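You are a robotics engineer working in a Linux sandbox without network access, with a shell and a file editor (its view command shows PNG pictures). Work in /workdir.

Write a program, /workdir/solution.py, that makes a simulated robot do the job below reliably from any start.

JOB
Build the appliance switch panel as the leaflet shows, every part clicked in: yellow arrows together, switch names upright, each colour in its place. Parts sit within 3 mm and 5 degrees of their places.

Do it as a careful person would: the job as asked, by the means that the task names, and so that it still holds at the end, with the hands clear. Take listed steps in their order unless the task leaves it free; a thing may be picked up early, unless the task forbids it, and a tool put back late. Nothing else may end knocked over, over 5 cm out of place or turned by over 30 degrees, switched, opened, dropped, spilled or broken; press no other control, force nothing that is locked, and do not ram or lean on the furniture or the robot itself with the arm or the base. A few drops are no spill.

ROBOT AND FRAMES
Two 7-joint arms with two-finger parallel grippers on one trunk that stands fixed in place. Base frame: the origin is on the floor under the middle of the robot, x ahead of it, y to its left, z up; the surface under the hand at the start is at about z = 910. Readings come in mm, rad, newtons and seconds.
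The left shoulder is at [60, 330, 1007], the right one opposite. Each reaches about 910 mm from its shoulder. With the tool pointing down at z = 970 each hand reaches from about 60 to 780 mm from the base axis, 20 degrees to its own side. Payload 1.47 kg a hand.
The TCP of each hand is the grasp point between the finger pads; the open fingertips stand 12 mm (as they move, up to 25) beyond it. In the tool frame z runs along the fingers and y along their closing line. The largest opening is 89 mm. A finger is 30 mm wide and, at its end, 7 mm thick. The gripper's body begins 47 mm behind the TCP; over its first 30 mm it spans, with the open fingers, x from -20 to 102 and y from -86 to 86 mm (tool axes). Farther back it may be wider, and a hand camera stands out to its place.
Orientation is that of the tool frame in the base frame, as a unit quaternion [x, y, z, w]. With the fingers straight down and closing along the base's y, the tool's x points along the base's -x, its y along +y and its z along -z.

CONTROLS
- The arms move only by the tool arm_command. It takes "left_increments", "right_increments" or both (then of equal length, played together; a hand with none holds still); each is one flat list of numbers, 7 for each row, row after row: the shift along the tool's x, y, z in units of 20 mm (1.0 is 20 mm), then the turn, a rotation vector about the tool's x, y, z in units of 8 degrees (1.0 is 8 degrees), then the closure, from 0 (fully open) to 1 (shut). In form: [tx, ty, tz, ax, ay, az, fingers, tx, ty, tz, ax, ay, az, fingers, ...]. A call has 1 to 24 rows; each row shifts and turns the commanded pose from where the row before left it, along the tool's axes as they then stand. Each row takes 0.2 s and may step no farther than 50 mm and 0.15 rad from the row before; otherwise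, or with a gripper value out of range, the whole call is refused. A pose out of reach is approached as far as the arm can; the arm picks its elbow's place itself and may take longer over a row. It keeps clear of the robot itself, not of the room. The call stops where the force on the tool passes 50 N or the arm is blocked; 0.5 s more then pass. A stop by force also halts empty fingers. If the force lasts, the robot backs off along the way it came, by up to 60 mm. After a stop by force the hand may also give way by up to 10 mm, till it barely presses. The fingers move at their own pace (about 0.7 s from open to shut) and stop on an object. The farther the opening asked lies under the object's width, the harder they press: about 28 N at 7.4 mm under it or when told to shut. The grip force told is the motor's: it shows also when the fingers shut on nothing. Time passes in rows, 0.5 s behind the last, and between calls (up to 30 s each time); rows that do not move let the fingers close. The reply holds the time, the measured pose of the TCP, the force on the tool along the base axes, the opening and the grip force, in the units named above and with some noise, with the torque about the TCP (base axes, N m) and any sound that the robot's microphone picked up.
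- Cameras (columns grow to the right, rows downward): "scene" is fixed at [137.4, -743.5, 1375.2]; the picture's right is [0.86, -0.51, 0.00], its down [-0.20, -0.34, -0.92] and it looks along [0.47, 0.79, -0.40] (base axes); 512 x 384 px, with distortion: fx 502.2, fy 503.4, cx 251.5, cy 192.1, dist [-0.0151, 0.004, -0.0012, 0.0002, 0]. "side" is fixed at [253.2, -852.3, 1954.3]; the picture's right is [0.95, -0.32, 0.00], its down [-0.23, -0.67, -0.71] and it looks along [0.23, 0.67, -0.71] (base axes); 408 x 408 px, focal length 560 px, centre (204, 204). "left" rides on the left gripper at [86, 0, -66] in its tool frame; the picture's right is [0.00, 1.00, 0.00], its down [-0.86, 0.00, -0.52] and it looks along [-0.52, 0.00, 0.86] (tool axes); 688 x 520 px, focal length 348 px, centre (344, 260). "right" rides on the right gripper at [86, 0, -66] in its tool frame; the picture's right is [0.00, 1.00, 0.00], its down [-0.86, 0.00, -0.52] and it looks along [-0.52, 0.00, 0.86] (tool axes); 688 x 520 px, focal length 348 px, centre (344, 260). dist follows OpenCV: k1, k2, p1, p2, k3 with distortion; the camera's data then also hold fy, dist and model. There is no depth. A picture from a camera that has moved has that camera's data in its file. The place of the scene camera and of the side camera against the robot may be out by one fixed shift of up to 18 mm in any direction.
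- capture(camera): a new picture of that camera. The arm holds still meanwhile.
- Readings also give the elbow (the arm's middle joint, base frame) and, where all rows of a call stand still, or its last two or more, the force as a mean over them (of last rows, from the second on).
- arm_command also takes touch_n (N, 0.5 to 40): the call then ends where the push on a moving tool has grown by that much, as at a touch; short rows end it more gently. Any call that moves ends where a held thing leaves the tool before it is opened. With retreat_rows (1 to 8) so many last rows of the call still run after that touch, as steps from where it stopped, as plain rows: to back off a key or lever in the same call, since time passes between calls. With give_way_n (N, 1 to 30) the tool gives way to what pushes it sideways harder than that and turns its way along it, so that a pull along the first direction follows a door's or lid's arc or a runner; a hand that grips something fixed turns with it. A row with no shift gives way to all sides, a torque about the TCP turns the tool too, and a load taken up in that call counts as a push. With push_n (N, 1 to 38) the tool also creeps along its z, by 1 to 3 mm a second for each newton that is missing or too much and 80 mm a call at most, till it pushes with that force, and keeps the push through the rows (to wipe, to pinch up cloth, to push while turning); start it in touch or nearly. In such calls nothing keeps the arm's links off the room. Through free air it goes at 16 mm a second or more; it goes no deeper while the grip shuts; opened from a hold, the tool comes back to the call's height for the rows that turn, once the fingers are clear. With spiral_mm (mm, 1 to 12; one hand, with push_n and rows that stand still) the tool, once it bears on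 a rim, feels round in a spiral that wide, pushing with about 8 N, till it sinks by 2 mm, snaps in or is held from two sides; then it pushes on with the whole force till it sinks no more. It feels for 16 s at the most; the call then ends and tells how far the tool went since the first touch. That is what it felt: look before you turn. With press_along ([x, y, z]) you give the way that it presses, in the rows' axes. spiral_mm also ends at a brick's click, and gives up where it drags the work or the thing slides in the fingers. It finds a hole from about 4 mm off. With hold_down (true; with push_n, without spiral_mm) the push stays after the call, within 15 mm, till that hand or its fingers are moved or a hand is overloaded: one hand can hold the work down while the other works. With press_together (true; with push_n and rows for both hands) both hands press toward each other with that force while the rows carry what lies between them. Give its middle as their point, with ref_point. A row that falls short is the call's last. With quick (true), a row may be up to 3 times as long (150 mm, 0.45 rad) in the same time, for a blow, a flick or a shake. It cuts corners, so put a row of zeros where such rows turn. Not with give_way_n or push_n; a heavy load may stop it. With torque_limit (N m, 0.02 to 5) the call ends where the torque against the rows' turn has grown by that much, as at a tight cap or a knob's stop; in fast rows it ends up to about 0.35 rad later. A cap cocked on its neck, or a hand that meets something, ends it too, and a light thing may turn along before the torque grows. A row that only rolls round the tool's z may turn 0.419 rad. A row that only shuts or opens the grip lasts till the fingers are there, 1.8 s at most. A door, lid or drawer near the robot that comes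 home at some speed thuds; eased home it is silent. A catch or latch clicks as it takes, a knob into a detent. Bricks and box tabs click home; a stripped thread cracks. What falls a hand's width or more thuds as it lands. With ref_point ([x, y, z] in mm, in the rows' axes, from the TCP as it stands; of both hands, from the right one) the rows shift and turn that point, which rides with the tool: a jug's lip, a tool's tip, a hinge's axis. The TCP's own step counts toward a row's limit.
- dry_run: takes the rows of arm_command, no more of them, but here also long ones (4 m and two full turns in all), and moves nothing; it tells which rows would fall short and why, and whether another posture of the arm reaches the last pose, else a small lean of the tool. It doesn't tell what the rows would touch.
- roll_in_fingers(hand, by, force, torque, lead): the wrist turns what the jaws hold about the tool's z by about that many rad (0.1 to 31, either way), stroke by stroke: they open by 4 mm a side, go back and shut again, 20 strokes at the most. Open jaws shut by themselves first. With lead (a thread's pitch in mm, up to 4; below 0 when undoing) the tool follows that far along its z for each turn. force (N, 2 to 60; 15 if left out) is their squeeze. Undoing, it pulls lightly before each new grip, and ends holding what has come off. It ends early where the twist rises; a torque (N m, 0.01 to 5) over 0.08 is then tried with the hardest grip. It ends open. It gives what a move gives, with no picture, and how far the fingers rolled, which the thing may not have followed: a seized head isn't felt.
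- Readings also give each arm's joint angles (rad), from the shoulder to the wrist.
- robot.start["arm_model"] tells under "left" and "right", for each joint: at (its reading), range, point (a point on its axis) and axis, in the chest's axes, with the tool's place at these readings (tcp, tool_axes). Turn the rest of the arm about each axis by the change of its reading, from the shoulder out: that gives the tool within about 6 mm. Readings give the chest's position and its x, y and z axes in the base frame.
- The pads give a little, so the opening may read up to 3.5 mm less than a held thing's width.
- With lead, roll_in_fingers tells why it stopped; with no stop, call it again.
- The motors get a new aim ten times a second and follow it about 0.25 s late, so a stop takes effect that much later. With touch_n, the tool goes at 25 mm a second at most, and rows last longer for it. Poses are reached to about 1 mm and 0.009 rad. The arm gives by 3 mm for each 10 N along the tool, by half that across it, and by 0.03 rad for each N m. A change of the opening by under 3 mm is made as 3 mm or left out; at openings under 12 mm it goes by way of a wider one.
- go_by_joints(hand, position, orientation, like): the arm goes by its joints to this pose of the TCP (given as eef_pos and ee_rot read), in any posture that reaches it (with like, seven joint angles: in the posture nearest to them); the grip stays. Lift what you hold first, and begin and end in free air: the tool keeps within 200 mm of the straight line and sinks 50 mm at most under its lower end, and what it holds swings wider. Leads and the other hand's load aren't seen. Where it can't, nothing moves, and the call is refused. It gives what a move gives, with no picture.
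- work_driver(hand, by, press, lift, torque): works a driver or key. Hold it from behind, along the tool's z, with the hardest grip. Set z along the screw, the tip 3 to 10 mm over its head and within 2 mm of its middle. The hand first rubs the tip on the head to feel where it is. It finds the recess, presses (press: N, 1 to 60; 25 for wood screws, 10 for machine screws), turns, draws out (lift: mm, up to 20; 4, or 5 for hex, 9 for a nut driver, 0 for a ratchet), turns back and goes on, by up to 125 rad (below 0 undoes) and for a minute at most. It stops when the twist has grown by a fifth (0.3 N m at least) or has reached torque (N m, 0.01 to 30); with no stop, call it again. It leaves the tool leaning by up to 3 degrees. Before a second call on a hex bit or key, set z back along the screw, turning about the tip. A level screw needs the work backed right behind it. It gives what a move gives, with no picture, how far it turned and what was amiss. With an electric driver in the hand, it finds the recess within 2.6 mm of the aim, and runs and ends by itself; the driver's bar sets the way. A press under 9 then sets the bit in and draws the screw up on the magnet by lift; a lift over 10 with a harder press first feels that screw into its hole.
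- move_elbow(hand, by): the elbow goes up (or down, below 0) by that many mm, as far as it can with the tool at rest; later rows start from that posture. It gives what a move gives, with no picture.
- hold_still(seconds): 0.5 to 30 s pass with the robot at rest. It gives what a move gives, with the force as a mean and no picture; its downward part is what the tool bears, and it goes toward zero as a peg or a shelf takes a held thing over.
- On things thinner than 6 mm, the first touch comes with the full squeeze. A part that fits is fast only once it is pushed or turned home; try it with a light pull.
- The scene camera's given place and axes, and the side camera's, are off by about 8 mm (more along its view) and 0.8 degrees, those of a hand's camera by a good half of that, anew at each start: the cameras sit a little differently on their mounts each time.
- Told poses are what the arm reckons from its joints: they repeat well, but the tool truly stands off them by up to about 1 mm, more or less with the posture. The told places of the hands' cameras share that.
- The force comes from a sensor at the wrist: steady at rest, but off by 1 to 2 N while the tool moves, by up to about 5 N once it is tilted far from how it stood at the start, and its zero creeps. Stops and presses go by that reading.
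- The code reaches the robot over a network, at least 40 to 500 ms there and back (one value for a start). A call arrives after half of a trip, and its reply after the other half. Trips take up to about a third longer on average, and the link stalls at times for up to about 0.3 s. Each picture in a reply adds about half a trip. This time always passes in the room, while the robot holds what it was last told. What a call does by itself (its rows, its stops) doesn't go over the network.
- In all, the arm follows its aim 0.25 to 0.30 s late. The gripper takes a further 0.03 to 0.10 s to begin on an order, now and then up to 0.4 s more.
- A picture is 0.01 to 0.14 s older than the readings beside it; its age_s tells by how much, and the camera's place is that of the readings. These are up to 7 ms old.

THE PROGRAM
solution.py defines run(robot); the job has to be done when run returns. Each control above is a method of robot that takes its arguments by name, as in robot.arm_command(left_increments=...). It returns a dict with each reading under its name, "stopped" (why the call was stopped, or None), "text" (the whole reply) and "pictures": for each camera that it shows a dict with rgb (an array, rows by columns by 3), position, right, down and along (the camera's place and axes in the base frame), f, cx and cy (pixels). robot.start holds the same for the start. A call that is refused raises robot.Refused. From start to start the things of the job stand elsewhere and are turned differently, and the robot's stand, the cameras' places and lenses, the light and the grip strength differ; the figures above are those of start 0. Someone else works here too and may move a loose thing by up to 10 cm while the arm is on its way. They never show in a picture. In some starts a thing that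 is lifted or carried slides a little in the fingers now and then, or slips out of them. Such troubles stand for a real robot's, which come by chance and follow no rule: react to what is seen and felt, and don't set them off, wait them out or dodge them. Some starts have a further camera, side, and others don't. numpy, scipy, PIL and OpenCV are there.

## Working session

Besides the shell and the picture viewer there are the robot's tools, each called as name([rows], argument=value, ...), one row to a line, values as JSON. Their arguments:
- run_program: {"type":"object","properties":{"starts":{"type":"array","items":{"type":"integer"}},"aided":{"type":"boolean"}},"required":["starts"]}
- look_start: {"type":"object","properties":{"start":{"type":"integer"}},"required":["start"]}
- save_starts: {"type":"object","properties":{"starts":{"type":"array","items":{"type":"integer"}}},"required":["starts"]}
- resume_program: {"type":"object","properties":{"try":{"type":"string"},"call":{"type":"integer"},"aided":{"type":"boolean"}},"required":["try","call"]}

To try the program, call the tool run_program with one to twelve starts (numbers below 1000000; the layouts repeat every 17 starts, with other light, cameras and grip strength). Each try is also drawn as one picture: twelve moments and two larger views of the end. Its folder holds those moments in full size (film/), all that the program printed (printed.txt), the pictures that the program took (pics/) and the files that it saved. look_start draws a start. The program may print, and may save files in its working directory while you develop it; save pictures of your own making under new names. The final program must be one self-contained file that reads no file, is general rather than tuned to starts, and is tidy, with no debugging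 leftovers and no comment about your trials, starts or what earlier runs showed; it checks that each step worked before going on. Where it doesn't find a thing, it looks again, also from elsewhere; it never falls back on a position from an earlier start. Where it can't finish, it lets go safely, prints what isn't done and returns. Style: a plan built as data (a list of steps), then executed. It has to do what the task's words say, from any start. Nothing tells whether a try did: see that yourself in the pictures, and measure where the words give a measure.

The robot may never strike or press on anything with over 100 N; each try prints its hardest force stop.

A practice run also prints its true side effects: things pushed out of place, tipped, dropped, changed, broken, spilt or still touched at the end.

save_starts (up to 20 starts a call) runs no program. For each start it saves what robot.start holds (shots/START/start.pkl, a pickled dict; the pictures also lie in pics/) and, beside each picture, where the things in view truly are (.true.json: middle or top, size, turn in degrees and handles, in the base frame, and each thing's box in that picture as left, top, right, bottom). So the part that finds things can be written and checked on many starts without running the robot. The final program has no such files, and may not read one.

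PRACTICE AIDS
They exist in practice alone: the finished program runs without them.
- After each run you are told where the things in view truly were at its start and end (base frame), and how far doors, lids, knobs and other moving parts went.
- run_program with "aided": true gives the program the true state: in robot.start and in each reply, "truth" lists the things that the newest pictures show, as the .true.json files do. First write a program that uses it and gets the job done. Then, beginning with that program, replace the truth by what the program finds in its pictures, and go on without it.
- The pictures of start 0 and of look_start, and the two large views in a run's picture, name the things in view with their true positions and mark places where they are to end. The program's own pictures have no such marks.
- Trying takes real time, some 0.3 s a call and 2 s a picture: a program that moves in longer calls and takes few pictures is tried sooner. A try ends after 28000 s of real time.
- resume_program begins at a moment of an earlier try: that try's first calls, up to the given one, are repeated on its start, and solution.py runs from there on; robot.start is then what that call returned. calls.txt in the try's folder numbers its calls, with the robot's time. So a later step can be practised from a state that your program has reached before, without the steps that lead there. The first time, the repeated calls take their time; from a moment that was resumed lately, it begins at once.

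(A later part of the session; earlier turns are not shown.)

View /workdir/runs/002_start2/pics/000_left.png

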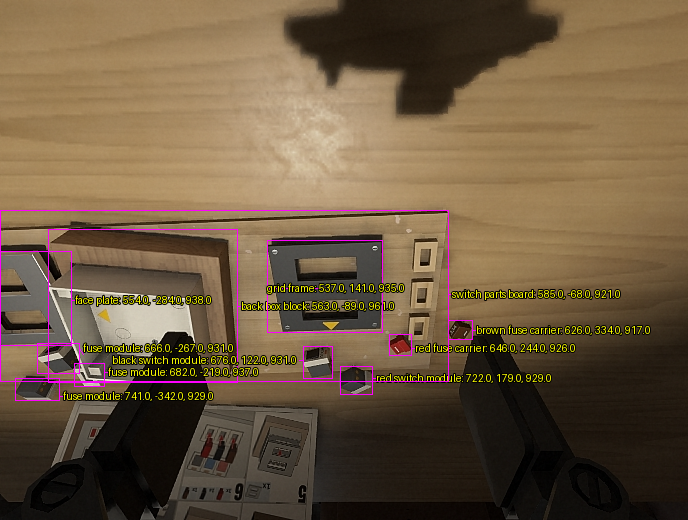

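View /workdir/runs/002_start2/pics/000_scene.png

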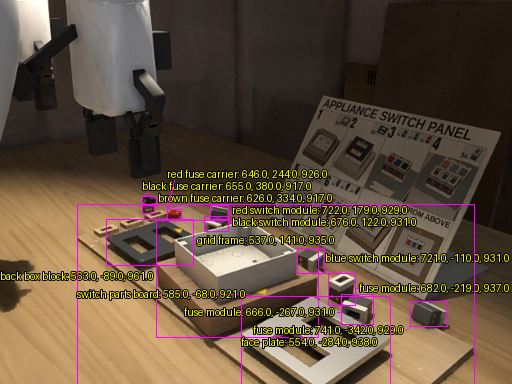

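```bash
cd /workdir; cat > lib0.py <<'E'
import numpy as np, pickle, cv2
from scipy.spatial.transform import Rotation as Rot
def rv(v): return Rot.from_rotvec(v).as_matrix()
def Rz(d): return rv([0,0,np.radians(d)])
def Ry(d): return rv([0,np.radians(d),0])
def Rx(d): return rv([np.radians(d),0,0])
DOWN=np.diag([-1.,1,-1])
CAM_P=np.array([86.,0,-66]); CAM_A=np.array([-.5153,0,.857])
class Bot:
    def __init__(s,robot):
        s.r=robot; s.last=robot.start; s.grip={'left':0,'right':0}; s.log=[]
    def pose(s,h):
        return np.array(s.last[h+'_eef_pos'],float), Rot.from_quat(s.last[h+'_ee_rot']).as_matrix()
    def rows(s,p0,R0,p1,R1,g,step=45,turn=.14,n=None):
        w=Rot.from_matrix(R0.T@R1).as_rotvec()
        n=n or max(1,int(np.ceil(max(np.linalg.norm(p1-p0)/step,np.linalg.norm(w)/turn))))
        out=[];R=R0
        for i in range(n):
            out.append(list(R.T@(p1-p0)/n/20)+list(np.degrees(w/n)/8)+[g]); R=R@rv(w/n)
        return out
    def send(s,h,rows,**k):
        for i in range(0,len(rows),24):
            s.last=s.r.arm_command(**{h+'_increments':[float(x) for r in rows[i:i+24] for x in r]},**k)
            if s.last['stopped']: print('STOP',s.last['stopped']); break
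        return s.last
    def move(s,h,p,R,step=45,turn=.14,**k):
        p0,R0=s.pose(h); p=np.array(p,float)
        s.send(h,s.rows(p0,R0,p,R,s.grip[h],step,turn),**k)
        p1,R1=s.pose(h)
        print('move',h,np.round(p),'err',np.round(p1-p,1),np.round(np.degrees(Rot.from_matrix(R1@R.T).as_rotvec()),2),'t',s.last['clock'])
    def look(s,h,target,R,dist):
        p=np.array(target,float)-R@(CAM_P+CAM_A*dist)
        s.move(h,p,R); return s.snap(h)
    def snap(s,h):
        r=s.r.capture(camera=h); s.last=r; s.log.append(r); return r['pictures'][h]
    def save(s,n='log.pkl'): pickle.dump(s.log,open(n,'wb'))
E
cat lib0.py > solution.py; cat >> solution.py <<'E'
def run(robot):
    b=Bot(robot)
    print(robot.start.get('truth'))
    R=Ry(-30)@DOWN
    b.look('left',[840,122,1040],R,380)
    print(b.last['text']); print(b.last.keys())
    for z,x in ((1100,875),(975,810)):
        for y in (280,175,70,-35):
            b.look('left',[x,y,z],R,215)
    b.save()
E
```

```text
(no output)
```

run_program(starts=[0], aided=true)

```text
start 0: the program crashed; ended at 3 s after 2 calls; force stops 0; side effects: none; picture: runs/003_start0/film.png
truly, at the start (base frame, mm): back box block middle [476.0, -39.0, 961.0], turned 165.0 degrees; grid frame middle [518.0, 183.0, 935.0], turned -91.0 degrees; red switch module middle [674.0, 275.0, 931.0], turned -4.0 degrees; blue switch module middle [704.0, 22.0, 927.0], turned -2.0 degrees; black switch module middle [681.0, 173.0, 931.0], turned -178.0 degrees; fuse module middle [695.0, -130.0, 929.0], turned -1.0 degrees; fuse module middle [696.0, -221.0, 929.0], turned -1.0 degrees; fuse module middle [757.0, -299.0, 922.0], turned 83.0 degrees; face plate middle [509.0, -242.0, 938.0], turned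 -91.0 degrees; brown fuse carrier middle [523.0, 347.0, 921.0], turned 53.0 degrees; black fuse carrier middle [735.0, 383.0, 917.0], turned 50.0 degrees; red fuse carrier middle [608.0, 400.0, 917.0], turned -79.0 degrees; switch parts board middle [554.0, -28.0, 921.0], turned -91.0 degrees
truly, at the end (base frame, mm): back box block middle [476.0, -39.0, 961.0], turned 165.0 degrees; grid frame middle [518.0, 183.0, 935.0], turned -91.0 degrees; red switch module middle [674.0, 275.0, 931.0], turned -4.0 degrees; blue switch module middle [704.0, 22.0, 927.0], turned -2.0 degrees; black switch module middle [681.0, 173.0, 931.0], turned -178.0 degrees; fuse module middle [695.0, -130.0, 929.0], turned -1.0 degrees; fuse module middle [696.0, -221.0, 929.0], turned -1.0 degrees; fuse module middle [757.0, -299.0, 922.0], turned 83.0 degrees; face plate middle [509.0, -242.0, 938.0], turned -91.0 degrees; brown fuse carrier middle [523.0, 347.0, 921.0], turned 53.0 degrees; black fuse carrier middle [735.0, 383.0, 917.0], turned 50.0 degrees; red fuse carrier middle [608.0, 400.0, 917.0], turned -79.0 degrees; switch leaflet middle [863.0, 129.0, 1043.0], turned -85.0 degrees; switch parts board middle [554.0, -28.0, 921.0], turned -91.0 degrees
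ame': 'red switch module', 'centre': [674.0, 275.0, 931.0], 'size': [25.0, 38.0, 41.0], 'yaw': -4.0, 'tilt': 90, 'foot_top_z': [919.0, 944.0]}, {'name': 'blue switch module', 'centre': [704.0, 22.0, 927.0], 'size': [25.0, 38.0, 41.0], 'yaw': -2.0, 'tilt': 91, 'foot_top_z': [910.0, 945.0]}, {'name': 'black switch module', 'centre': [681.0, 173.0, 931.0], 'size': [25.0, 38.0, 41.0], 'yaw': -178.0, 'tilt': 90, 'foot_top_z': [919.0, 944.0]}, {'name': 'fuse module', 'centre': [695.0, -130.0, 929.0], 'size': [25.0, 38.0, 37.0], 'yaw': -1.0, 'tilt': 81, 'foot_top_z': [909.0, 949.0]}, {'name': 'fuse module', 'centre': [696.0, -221.0, 929.0], 'size': [25.0, 38.0, 37.0], 'yaw': -1.0, 'tilt': 102, 'foot_top_z': [910.0, 947.0]}, {'name': 'fuse module', 'centre': [757.0, -299.0, 922.0], 'size': [25.0, 38.0, 37.0], 'yaw': 83.0, 'tilt': 90, 'foot_top_z': [910.0, 935.0]}, {'name': 'face plate', 'centre': [509.0, -242.0, 938.0], 'size': [146.0, 146.0, 10.0], 'yaw': -91.0, 'tilt': 0, 'foot_top_z': [933.0, 943.0]}, {'name': 'brown fuse carrier', 'centre': [523.0, 347.0, 921.0], 'size': [14.0, 26.0, 25.0], 'yaw': 53.0, 'tilt': 110, 'foot_top_z': [910.0, 932.0]}, {'name': 'black fuse carrier', 'centre': [735.0, 383.0, 917.0], 'size': [14.0, 26.0, 25.0], 'yaw': 50.0, 'tilt': 81, 'foot_top_z': [908.0, 926.0]}, {'name': 'red fuse carrier', 'centre': [608.0, 400.0, 917.0], 'size': [14.0, 26.0, 25.0], 'yaw': -79.0, 'tilt': 90, 'foot_top_z': [910.0, 924.0]}, {'name': 'switch parts board', 'centre': [554.0, -28.0, 921.0], 'size': [720.0, 270.0, 23.0], 'yaw': -91.0, 'tilt': 0, 'foot_top_z': [910.0, 933.0]}]
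move left [ 615.  122. 1210.] err [-0.4 -0.1  1.1] [ 0.   -0.13  0.  ] t 2.7
taken
dict_keys(['stopped', 'text', 'taken', 'truth', 'pictures'])
Traceback (most recent call last):
  File "solution.py", line 45, in run
    b.look('left',[x,y,z],R,215)
    ~~~~~~^^^^^^^^^^^^^^^^^^^^^^
  File "solution.py", line 33, in look
    s.move(h,p,R); return s.snap(h)
    ~~~~~~^^^^^^^
  File "solution.py", line 27, in move
    p0,R0=s.pose(h); p=np.array(p,float)
          ~~~~~~^^^
  File "solution.py", line 13, in pose
    return np.array(s.last[h+'_eef_pos'],float), Rot.from_quat(s.last[h+'_ee_rot']).as_matrix()
                    ~~~~~~^^^^^^^^^^^^^^
KeyError: 'left_eef_pos'
```

```bash
cd /workdir; sed -i 's/r=s.r.capture(camera=h); s.last=r; s.log.append(r)/r=s.r.capture(camera=h); r["state"]={k:v for k,v in s.last.items() if k!="pictures"}; s.log.append(r)/' lib0.py
cat lib0.py > solution.py; cat >> solution.py <<'E'
def run(robot):
    b=Bot(robot)
    R=Ry(-30)@DOWN
    b.look('left',[863,129,1043],R,380)
    print(b.last['text']); print(b.last.keys(), b.last['pictures'].keys())
    for z,x in ((1100,885),(985,835)):
        for y in (280,175,70,-35):
            b.look('left',[x,y,z],R,200)
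    b.save()
E
```

```text
(no output)
```

run_program(starts=[0])

```text
start 0: the program ran to its end; ended at 16 s after 18 calls; force stops 0; side effects: none; picture: runs/004_start0/film.png
truly, at the start (base frame, mm): back box block middle [476.0, -39.0, 961.0], turned 165.0 degrees; grid frame middle [518.0, 183.0, 935.0], turned -91.0 degrees; red switch module middle [674.0, 275.0, 931.0], turned -4.0 degrees; blue switch module middle [704.0, 22.0, 927.0], turned -2.0 degrees; black switch module middle [681.0, 173.0, 931.0], turned -178.0 degrees; fuse module middle [695.0, -130.0, 929.0], turned -1.0 degrees; fuse module middle [696.0, -221.0, 929.0], turned -1.0 degrees; fuse module middle [757.0, -299.0, 922.0], turned 83.0 degrees; face plate middle [509.0, -242.0, 938.0], turned -91.0 degrees; brown fuse carrier middle [523.0, 347.0, 921.0], turned 53.0 degrees; black fuse carrier middle [735.0, 383.0, 917.0], turned 50.0 degrees; red fuse carrier middle [608.0, 400.0, 917.0], turned -79.0 degrees; switch parts board middle [554.0, -28.0, 921.0], turned -91.0 degrees
truly, at the end (base frame, mm): back box block middle [476.0, -39.0, 961.0], turned 165.0 degrees; grid frame middle [518.0, 183.0, 935.0], turned -91.0 degrees; red switch module middle [674.0, 275.0, 931.0], turned -4.0 degrees; blue switch module middle [704.0, 22.0, 927.0], turned -2.0 degrees; black switch module middle [681.0, 173.0, 931.0], turned -178.0 degrees; fuse module middle [695.0, -130.0, 929.0], turned -1.0 degrees; fuse module middle [696.0, -221.0, 929.0], turned -1.0 degrees; fuse module middle [757.0, -299.0, 922.0], turned 83.0 degrees; face plate middle [509.0, -242.0, 938.0], turned -91.0 degrees; brown fuse carrier middle [523.0, 347.0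, 921.0], turned 53.0 degrees; black fuse carrier middle [735.0, 383.0, 917.0], turned 50.0 degrees; red fuse carrier middle [608.0, 400.0, 917.0], turned -79.0 degrees; switch leaflet middle [863.0, 129.0, 1043.0], turned -85.0 degrees; switch parts board middle [554.0, -28.0, 921.0], turned -91.0 degrees
move left [ 638.  129. 1213.] err [ 0.6 -0.3  0.5] [-0.22  0.2  -0.06] t 2.1
clock: 2.1
left_eef_pos: [638.7, 128.7, 1213.5]
left_ee_rot: [0.0, 0.966, -0.002, 0.257]
left_force: [0.1, -0.2, 0.1]
left_moment: [0.02, 0.0, 0.01]
left_opening: 88.9
left_grip_force: 0.0
left_joint angles: [0.7, 0.157, -0.342, 1.344, -0.14, 1.166, -2.742]
left_elbow: [144.2, 283.0, 1289.1]
right_eef_pos: [354.8, -166.2, 1201.8]
right_ee_rot: [0.001, 1.0, 0.0, 0.0]
right_force: [-0.2, 0.0, -0.2]
right_moment: [0.0, -0.04, 0.0]
right_opening: 88.9
right_grip_force: 0.0
right_joint angles: [1.148, -0.424, -0.433, 1.717, -0.178, 1.808, -2.435]
right_elbow: [48.0, -409.1, 1294.0]
left joints allow a turn about the tool's z of: [0.349, -6.283]
chest position: [-0.1, 0.3, 1006.9]
chest axes: [[1.0, 0.0, 0.0], [0.0, 1.0, 0.0], [0.0, 0.0, 1.0]]
dict_keys(['stopped', 'text', 'clock', 'left_eef_pos', 'left_ee_rot', 'left_force', 'left_moment', 'left_opening', 'left_grip_force', 'left_joint angles', 'left_elbow', 'right_eef_pos', 'right_ee_rot', 'right_force', 'right_moment', 'right_opening', 'right_grip_force', 'right_joint angles', 'right_elbow', "left joints allow a turn about the tool's z of", 'chest position', 'chest axes', 'pictures']) dict_keys([])
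move left [ 818.  280. 1183.] err [-30.2 -24.    4.5] [ 0.33 -0.13  0.09] t 4.6
move left [ 818.  175. 1183.] err [-29.6  77.5   4.4] [ 0.22 -0.27  0.06] t 5.6
move left [ 818.   70. 1183.] err [-29.2 170.5   3. ] [ 0.22 -0.38  0.06] t 6.6
move left [ 818.  -35. 1183.] err [-30.2 266.4   1.9] [ 0.22 -0.38  0.06] t 7.6
move left [ 768.  280. 1068.] err [ 0.6 -0.7  1.1] [-0.22 -0.27 -0.06] t 10.1
move left [ 768.  175. 1068.] err [-0.2  0.6 -0.7] [ 0.03  0.2  -0.11] t 12.4
move left [ 768.   70. 1068.] err [ 0.5  0.7 -1.4] [ 0.03  0.2  -0.11] t 14.6
move left [ 768.  -35. 1068.] err [-0.3 33.7 -1. ] [ 0.16 -0.13  0.28] t 16.1
```

```bash
cd /workdir; ls runs/004_start0 runs/004_start0/pics; cat runs/004_start0/calls.txt | cut -c1-200; python3 -c "
from PIL import Image
import glob
fs=sorted(glob.glob('runs/004_start0/pics/*left.png'))
print(fs)
Image.open(fs[1] if '000' in fs[0] else fs[0]).rotate(180).resize((1376,1040),Image.LANCZOS).save('v/a.png')"
```

```text
runs/004_start0:
calls.txt
film
film.png
log.pkl
pics
printed.txt
solution.py

runs/004_start0/pics:
000_left.json
000_left.png
000_right.json
000_right.png
000_scene.json
000_scene.png
000_side.json
000_side.png
002_left.json
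002_left.png
004_left.json
004_left.png
007_left.json
007_left.png
009_left.json
009_left.png
011_left.json
011_left.png
013_left.json
013_left.png
016_left.json
016_left.png
018_left.json
018_left.png
020_left.json
020_left.png
1 2.1 s arm_command
2 2.2 s capture
3 4.6 s arm_command
4 4.7 s capture
5 5.6 s arm_command
6 5.7 s capture
7 6.6 s arm_command
8 6.7 s capture
9 7.6 s arm_command
10 7.7 s capture
11 10.1 s arm_command
12 10.2 s capture
13 12.4 s arm_command
14 12.6 s capture
15 14.6 s arm_command
16 14.7 s capture
17 16.1 s arm_command
18 16.2 s capture
['runs/004_start0/pics/000_left.png', 'runs/004_start0/pics/002_left.png', 'runs/004_start0/pics/004_left.png', 'runs/004_start0/pics/007_left.png', 'runs/004_start0/pics/009_left.png', 'runs/004_start0/pics/011_left.png', 'runs/004_start0/pics/013_left.png', 'runs/004_start0/pics/016_left.png', 'runs/004_start0/pics/018_left.png', 'runs/004_start0/pics/020_left.png']
```

View /workdir/v/a.png

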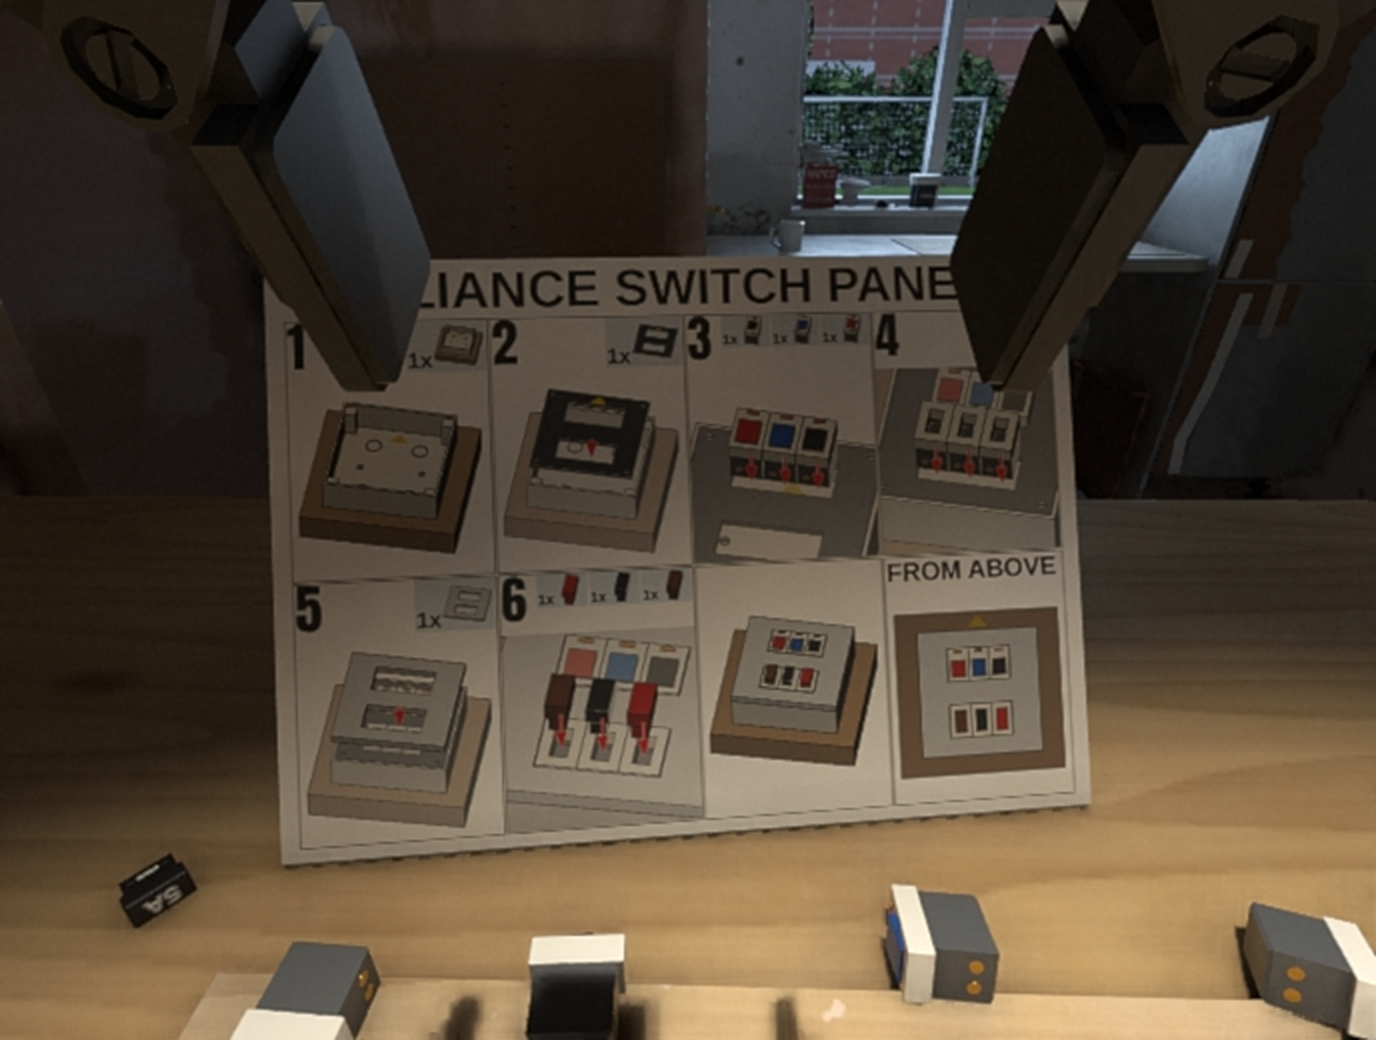

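```bash
cd /workdir; python3 -c "
from PIL import Image
import numpy as np
ims=[Image.open(f'runs/004_start0/pics/{n}_left.png').rotate(180) for n in ('004','013','016','020')]
W=Image.new('RGB',(688*2,520*2))
for i,m in enumerate(ims): W.paste(Image.fromarray((255*np.clip(np.array(m)/255*1.6,0,1)**.8).astype('uint8')),((i%2)*688,(i//2)*520))
W.save('v/a.png')
ims=[Image.open(f'shots/{s}/pics/000_scene.png') for s in range(8,17)]
W=Image.new('RGB',(512*3,384*3))
for i,m in enumerate(ims): W.paste(m,((i%3)*512,(i//3)*384))
W.save('v/b.png')"
```

```text
(no output)
```

View /workdir/v/a.png

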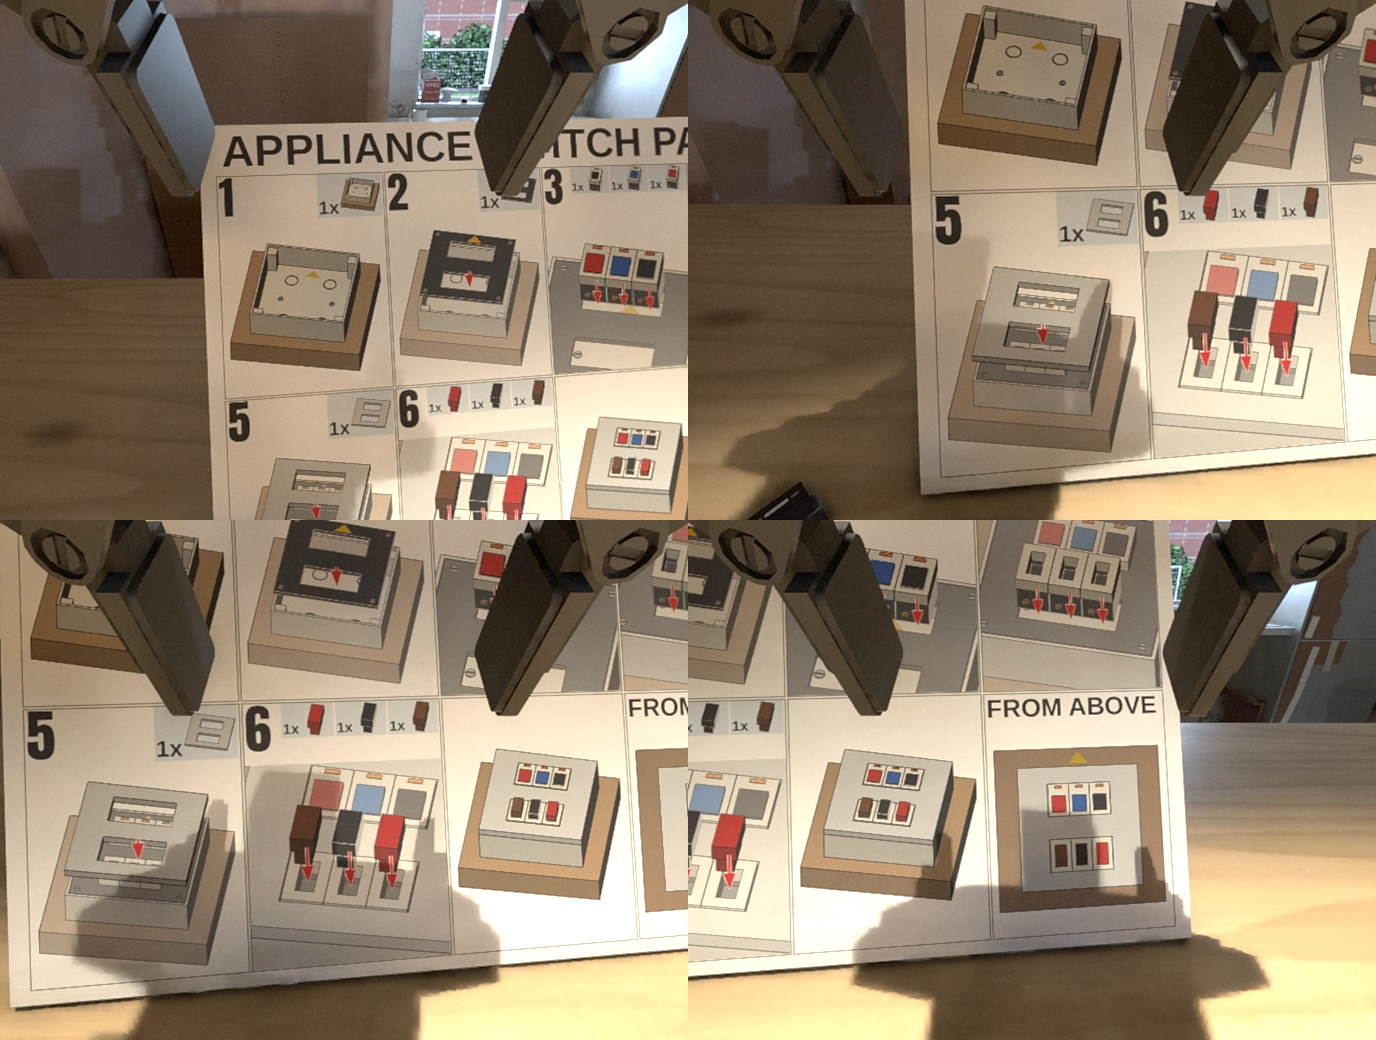

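View /workdir/v/b.png

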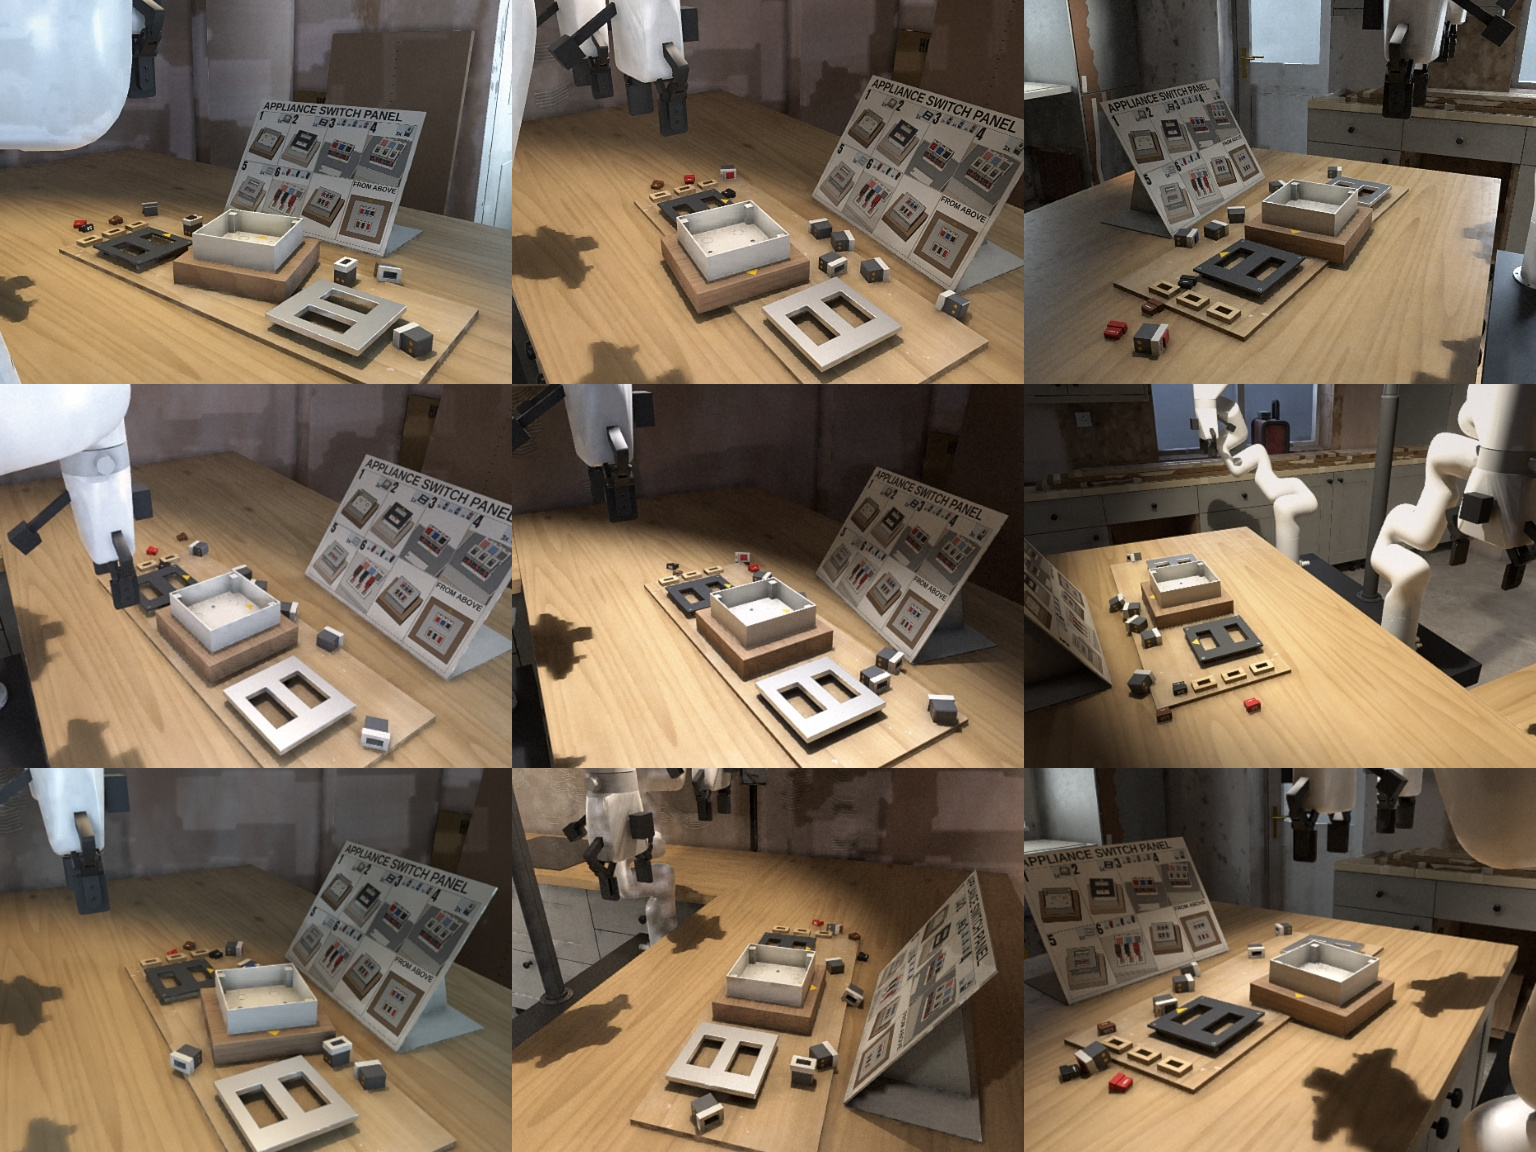

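```bash
cd /workdir; cat lib0.py > solution.py; cat >> solution.py <<'E'
def run(robot):
    b=Bot(robot)
    T=robot.start['truth']
    def get(n,i=0): return [t for t in T if t['name']==n][i]
    def view(h,t,yaw,tilt,d):
        R=Rz(yaw)@Ry(tilt)@DOWN
        p=np.array(t,float)-R@(CAM_P+CAM_A*d)
        p0,R0=b.pose(h)
        b.move(h,[p0[0],p0[1],max(p0[2],1070)],R0)
        b.move(h,[p[0],p[1],max(p[2],1070)],R)
        b.look(h,t,R,d)
    b.move('right',[330,-400,1200],DOWN)
    g=get('grid frame')['centre']; x=get('back box block')['centre']
    view('left',g,0,31,200); view('left',g,0,0,200); view('left',g,-90,0,210); view('left',g,-150,0,210)
    view('left',[x[0],x[1],1004],0,31,200);view('left',[x[0],x[1],1004],0,0,200);view('left',[x[0],x[1],1004],-90,0,200)
    c=get('blue switch module')['centre']; c2=get('black switch module')['centre']; m=(np.array(c)+c2)/2+[0,0,20]
    view('left',m,0,31,150); view('left',m,-60,0,170)
    c=get('red switch module')['centre']
    view('left',c,0,31,165); view('left',c,-90,0,165);view('left',c,-170,0,165); view('left',c,0,0,165)
    c=get('black fuse carrier')['centre']
    view('left',c,0,31,155); view('left',c,-90,0,155);view('left',c,-170,0,155); view('left',c,0,0,155)
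    b.move('left',[400,400,1200],DOWN)
    g=get('face plate')['centre']
    view('right',g,0,31,200); view('right',g,0,0,200); view('right',g,90,0,210)
    c=get('fuse module',0)['centre']; 
    view('right',np.array(c)+[20,-20,20],0,31,160);view('right',np.array(c)+[20,-20,20],70,0,160)
    b.save()
E
```

```text
(no output)
```

run_program(starts=[8], aided=true)

```text
start 8: the program ran to its end; ended at 94 s after 90 calls; force stops 0; side effects: none; picture: runs/005_start8/film.png
truly, at the start (base frame, mm): back box block middle [598.0, -30.0, 961.0], turned -70.0 degrees; grid frame middle [520.0, 178.0, 935.0], turned -86.0 degrees; red switch module middle [688.0, 391.0, 922.0], turned -120.0 degrees; blue switch module middle [654.0, 126.0, 939.0], turned -86.0 degrees; black switch module middle [650.0, 186.0, 939.0], turned -86.0 degrees; fuse module middle [674.0, -178.0, 937.0], turned -86.0 degrees; fuse module middle [737.0, -220.0, 928.0], turned 4.0 degrees; fuse module middle [565.0, -355.0, 931.0], turned -106.0 degrees; face plate middle [548.0, -246.0, 938.0], turned -86.0 degrees; brown fuse carrier middle [590.0, 391.0, 917.0], turned 179.0 degrees; black fuse carrier middle [517.0, 397.0, 917.0], turned 100.0 degrees; red fuse carrier middle [520.0, 428.0, 917.0], turned -134.0 degrees; switch parts board middle [574.0, -29.0, 921.0], turned -86.0 degrees
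truly, at the end (base frame, mm): back box block middle [598.0, -30.0, 961.0], turned -70.0 degrees; grid frame middle [520.0, 178.0, 935.0], turned -86.0 degrees; red switch module middle [688.0, 391.0, 922.0], turned -120.0 degrees; blue switch module middle [654.0, 126.0, 939.0], turned -86.0 degrees; black switch module middle [650.0, 186.0, 939.0], turned -86.0 degrees; fuse module middle [674.0, -178.0, 937.0], turned -86.0 degrees; fuse module middle [737.0, -220.0, 928.0], turned 4.0 degrees; fuse module middle [565.0, -355.0, 931.0], turned -106.0 degrees; face plate middle [548.0, -246.0, 938.0], turned -86.0 degrees; brown fuse carrier middle [590.0, 391.0, 917.0], turned 179.0 degrees; black fuse carrier middle [517.0, 397.0, 917.0], turned 100.0 degrees; red fuse carrier middle [520.0, 428.0, 917.0], turned -134.0 degrees; switch parts board middle [574.0, -29.0, 921.0], turned -86.0 degrees; switch leaflet middle [909.0, 49.0, 1043.0], turned -87.0 degrees
  0.  -0.9] [0.05 0.1  0.15] t 49.7
move left [ 689.  391. 1070.] err [0.2 0.7 1.1] [ 0.23 -0.11  0.  ] t 52.0
move left [689. 391. 997.] err [-0.2 -1.2  0.2] [ 0.    0.11 -0.11] t 53.3
move left [ 689.  390. 1070.] err [-0.2  0.8 -0.2] [-0.11  0.11  0.23] t 54.7
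move left [ 557.  397. 1070.] err [ 0.2 -0.3 -0.1] [-0.14 -0.4  -0.08] t 56.4
move left [557. 397. 971.] err [-0.5 -0.4  1. ] [ 0.19 -0.04 -0.17] t 57.7
move left [ 556.  397. 1070.] err [ 0.   1.3 -0.7] [0.03 0.14 0.11] t 59.8
move left [ 517.  391. 1070.] err [24.8  5.1 -1.8] [16.13 16.64 58.97] t 61.5
move left [517. 391. 984.] err [24.9  4.8 83.4] [16.29 16.63 58.49] t 62.5
move left [ 542.  396. 1070.] err [ 0.1  0.  -0.9] [0. 0. 0.] t 63.8
move left [ 511.  396. 1070.] err [30.9 -0.1 -1. ] [ 28.63   2.8  137.08] t 64.7
move left [511. 396. 984.] err [29.5 -0.  84.4] [ 28.88   3.27 137.03] t 65.7
move left [ 540.  396. 1070.] err [ 0.2  0.2 -0.8] [-0.16 -0.08 -0.09] t 67.0
move left [ 523.  397. 1070.] err [-0.4 -0.3  0.8] [ 0.34 -0.23 -0.34] t 68.7
STOP stopped in row 2 (left hand): the arm was blocked (forearm on something outside); the commanded pose is now the measured one
move left [523. 397. 984.] err [ 0.5  1.  47.5] [0.34 0.34 0.46] t 69.9
move left [ 400.  400. 1200.] err [-0.3  2.3 -0.4] [-0.11 -0.11  0.11] t 72.1
move right [ 330. -399. 1199.] err [ 0.  -0.2  0. ] [0. 0. 0.] t 73.0
move right [ 588. -246. 1070.] err [-22.2 -11.8  10.5] [ 0.03 -2.76  0.11] t 76.3
move right [ 588. -246. 1037.] err [-16.3  -8.7  28.3] [ 0.03 -2.04  0.11] t 77.3
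move right [ 571. -255. 1070.] err [-1.8 -0.4 -1.4] [0. 0. 0.] t 78.7
move right [ 531. -246. 1070.] err [1.9 0.5 0.5] [-0.23  0.34 -0.11] t 80.5
move right [ 531. -246. 1043.] err [0.1 0.3 0.4] [ 0.11  0.   -0.11] t 81.5
move right [ 531. -246. 1070.] err [-0.4  0.3  0.1] [-0.   -0.34 -0.11] t 82.8
move right [ 548. -268. 1070.] err [-6.3  8.5 -0.4] [  0.25   0.41 -36.51] t 85.2
move right [ 548. -268. 1052.] err [-6.5  8.7 18. ] [  0.08   0.25 -36.51] t 86.2
move right [ 542. -260. 1070.] err [0. 0. 0.] [0. 0. 0.] t 87.5
move right [ 734. -198. 1070.] err [-1.207e+02 -3.790e+01 -1.000e-01] [  8.97 -17.8   31.9 ] t 89.1
move right [ 734. -198. 1016.] err [-119.   -37.7   52.1] [  8.84 -17.94  31.45] t 90.0
move right [ 615. -236. 1070.] err [-0.1  0.3  0.4] [0. 0. 0.] t 91.3
move right [ 695. -195. 1070.] err [-80.6 -40.8   0.1] [ -6.94  10.12 -37.15] t 92.3
move right [ 695. -195. 1028.] err [-80.4 -40.9  40.9] [ -6.94  10.11 -36.67] t 93.2
```

```bash
cd /workdir; head -42 runs/005_start8/printed.txt; cat > mont.py <<'E'
import sys,glob,numpy as np
from PIL import Image, ImageDraw
def mont(ims,out,cols=3,labels=None):
    ims=[Image.fromarray(m) if isinstance(m,np.ndarray) else m for m in ims]
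    w=max(m.size[0] for m in ims);h=max(m.size[1] for m in ims)
    W=Image.new('RGB',(w*cols,h*((len(ims)+cols-1)//cols)))
    d=ImageDraw.Draw(W)
    for i,m in enumerate(ims):
        W.paste(m,((i%cols)*w,(i//cols)*h))
        if labels: d.text(((i%cols)*w+4,(i//cols)*h+4),str(labels[i]),fill=(0,255,0))
    W.save(out)
if __name__=='__main__':
    import pickle
    L=pickle.load(open(sys.argv[1]+'/log.pkl','rb'))
    idx=[int(a) for a in sys.argv[3:]]
    mont([list(L[i]['pictures'].values())[0]['rgb'] for i in idx],sys.argv[2],2 if len(idx)<=4 else 3,idx)
E
python3 mont.py runs/005_start8 v/a.png 0 1 2 3; python3 mont.py runs/005_start8 v/b.png 4 5 7 8
```

```text
move right [ 330. -400. 1200.] err [-0.1  0.6 -1. ] [0.11 0.   0.11] t 2.1
move left [ 348.  182. 1201.] err [ 0.  -0.4  0.1] [0.11 0.   0.  ] t 3.0
move left [ 560.  178. 1070.] err [-8.9  1.1  5.1] [-0.08 -1.34  0.14] t 5.4
move left [ 560.  178. 1034.] err [-0.6 -0.5  0.8] [-0.06 -0.04 -0.22] t 6.5
move left [ 559.  178. 1070.] err [ -1.2  -0.2 -19.2] [ 0.19 -0.   -0.17] t 8.0
move left [ 503.  178. 1070.] err [0.4 0.6 0.9] [-0.11 -0.11  0.23] t 9.8
move left [ 503.  178. 1040.] err [-0.4 -1.  -0.2] [-0.23  0.    0.23] t 10.8
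move left [ 502.  177. 1070.] err [ 0.5  0.1 -0.8] [ 0.11  0.11 -0.11] t 12.0
move left [ 520.  200. 1070.] err [-5.1 -5.9  0.1] [-0.08  0.08 26.24] t 16.7
move left [ 520.  200. 1049.] err [-5.1 -5.7 20.9] [-0.08  0.08 26.4 ] t 17.6
move left [ 515.  194. 1070.] err [ 0.   0.  -0.1] [0. 0. 0.] t 18.9
move left [ 539.  189. 1070.] err [-24.3   5.4  -0.1] [-3.00e-02  1.20e-01  8.64e+01] t 19.9
move left [ 539.  189. 1049.] err [-24.3   5.4  20.9] [-3.00e-02  1.20e-01  8.64e+01] t 20.9
move left [ 515.  194. 1070.] err [ 0.   0.  -0.1] [0. 0. 0.] t 22.2
move left [ 638.  -30. 1103.] err [-72.5 132.  -20.3] [ -9.99 -15.72 -36.46] t 24.2
move left [ 638.  -30. 1103.] err [-72.5 131.8 -19.7] [-10.13 -15.83 -36.54] t 25.2
move left [ 565.  102. 1083.] err [-0.1  0.   0. ] [0. 0. 0.] t 26.5
move left [ 581.  -30. 1109.] err [-15.6 124.  -26.1] [  0.12  13.07 -35.48] t 27.5
move left [ 581.  -30. 1109.] err [-15.2 119.2 -24.7] [  0.12  12.11 -34.01] t 28.4
move left [ 566.   89. 1085.] err [-0.1 -0.1 -0.2] [ 0.02  0.12 -0.14] t 29.7
move left [ 598.  -13. 1109.] err [-31.4 100.6 -23.9] [ 8.26  8.43 54.37] t 30.6
move left [ 598.  -13. 1109.] err [-31.7  97.8 -24.1] [ 7.74  8.24 52.82] t 31.6
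move left [ 566.   85. 1085.] err [0. 0. 0.] [0.05 0.11 0.11] t 32.9
move left [ 692.  156. 1070.] err [-124.   -69.7   15.4] [-10.07 -18.74 -35.01] t 33.9
move left [ 692.  156. 1008.] err [-122.8  -68.6   74.9] [ -9.72 -18.43 -34.6 ] t 34.8
move left [ 569.   87. 1083.] err [-0.1 -0.1  0.2] [0. 0. 0.] t 36.1
move left [ 651.  157. 1070.] err [-54.1 -44.1   8.1] [ 3.07  6.46 15.23] t 37.4
move left [ 651.  157. 1039.] err [-52.8 -42.5  37.4] [ 3.32  6.45 15.33] t 38.4
move left [ 598.  115. 1076.] err [ 0.  -0.1  0.1] [0. 0. 0.] t 39.9
move left [ 728.  391. 1070.] err [-126.  -267.1    5.3] [-12.04 -21.77 -41.63] t 40.8
move left [728. 391. 986.] err [-118.4 -248.6   83.8] [-11.43 -20.47 -38.58] t 41.9
move left [ 609.  142. 1070.] err [ 0.1  0.  -0.9] [0. 0. 0.] t 43.3
move left [ 688.  390. 1070.] err [ -78.8 -246.    -0.8] [ 6.02  7.03 49.28] t 44.2
move left [688. 390. 997.] err [ -78.7 -244.5   70.8] [ 6.02  7.03 49.28] t 45.2
move left [ 609.  146. 1070.] err [-0.8  0.9 -0.7] [0. 0. 0.] t 46.5
move left [ 687.  391. 1070.] err [ -78.4 -244.5   -0.8] [ 11.19   1.84 129.06] t 47.5
move left [687. 391. 997.] err [ -78.5 -243.1   71.6] [ 10.58   2.07 128.47] t 48.4
move left [ 608.  148. 1070.] err [ 0.   0.  -0.9] [0.05 0.1  0.15] t 49.7
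move left [ 689.  391. 1070.] err [0.2 0.7 1.1] [ 0.23 -0.11  0.  ] t 52.0
move left [689. 391. 997.] err [-0.2 -1.2  0.2] [ 0.    0.11 -0.11] t 53.3
move left [ 689.  390. 1070.] err [-0.2  0.8 -0.2] [-0.11  0.11  0.23] t 54.7
move left [ 557.  397. 1070.] err [ 0.2 -0.3 -0.1] [-0.14 -0.4  -0.08] t 56.4
```

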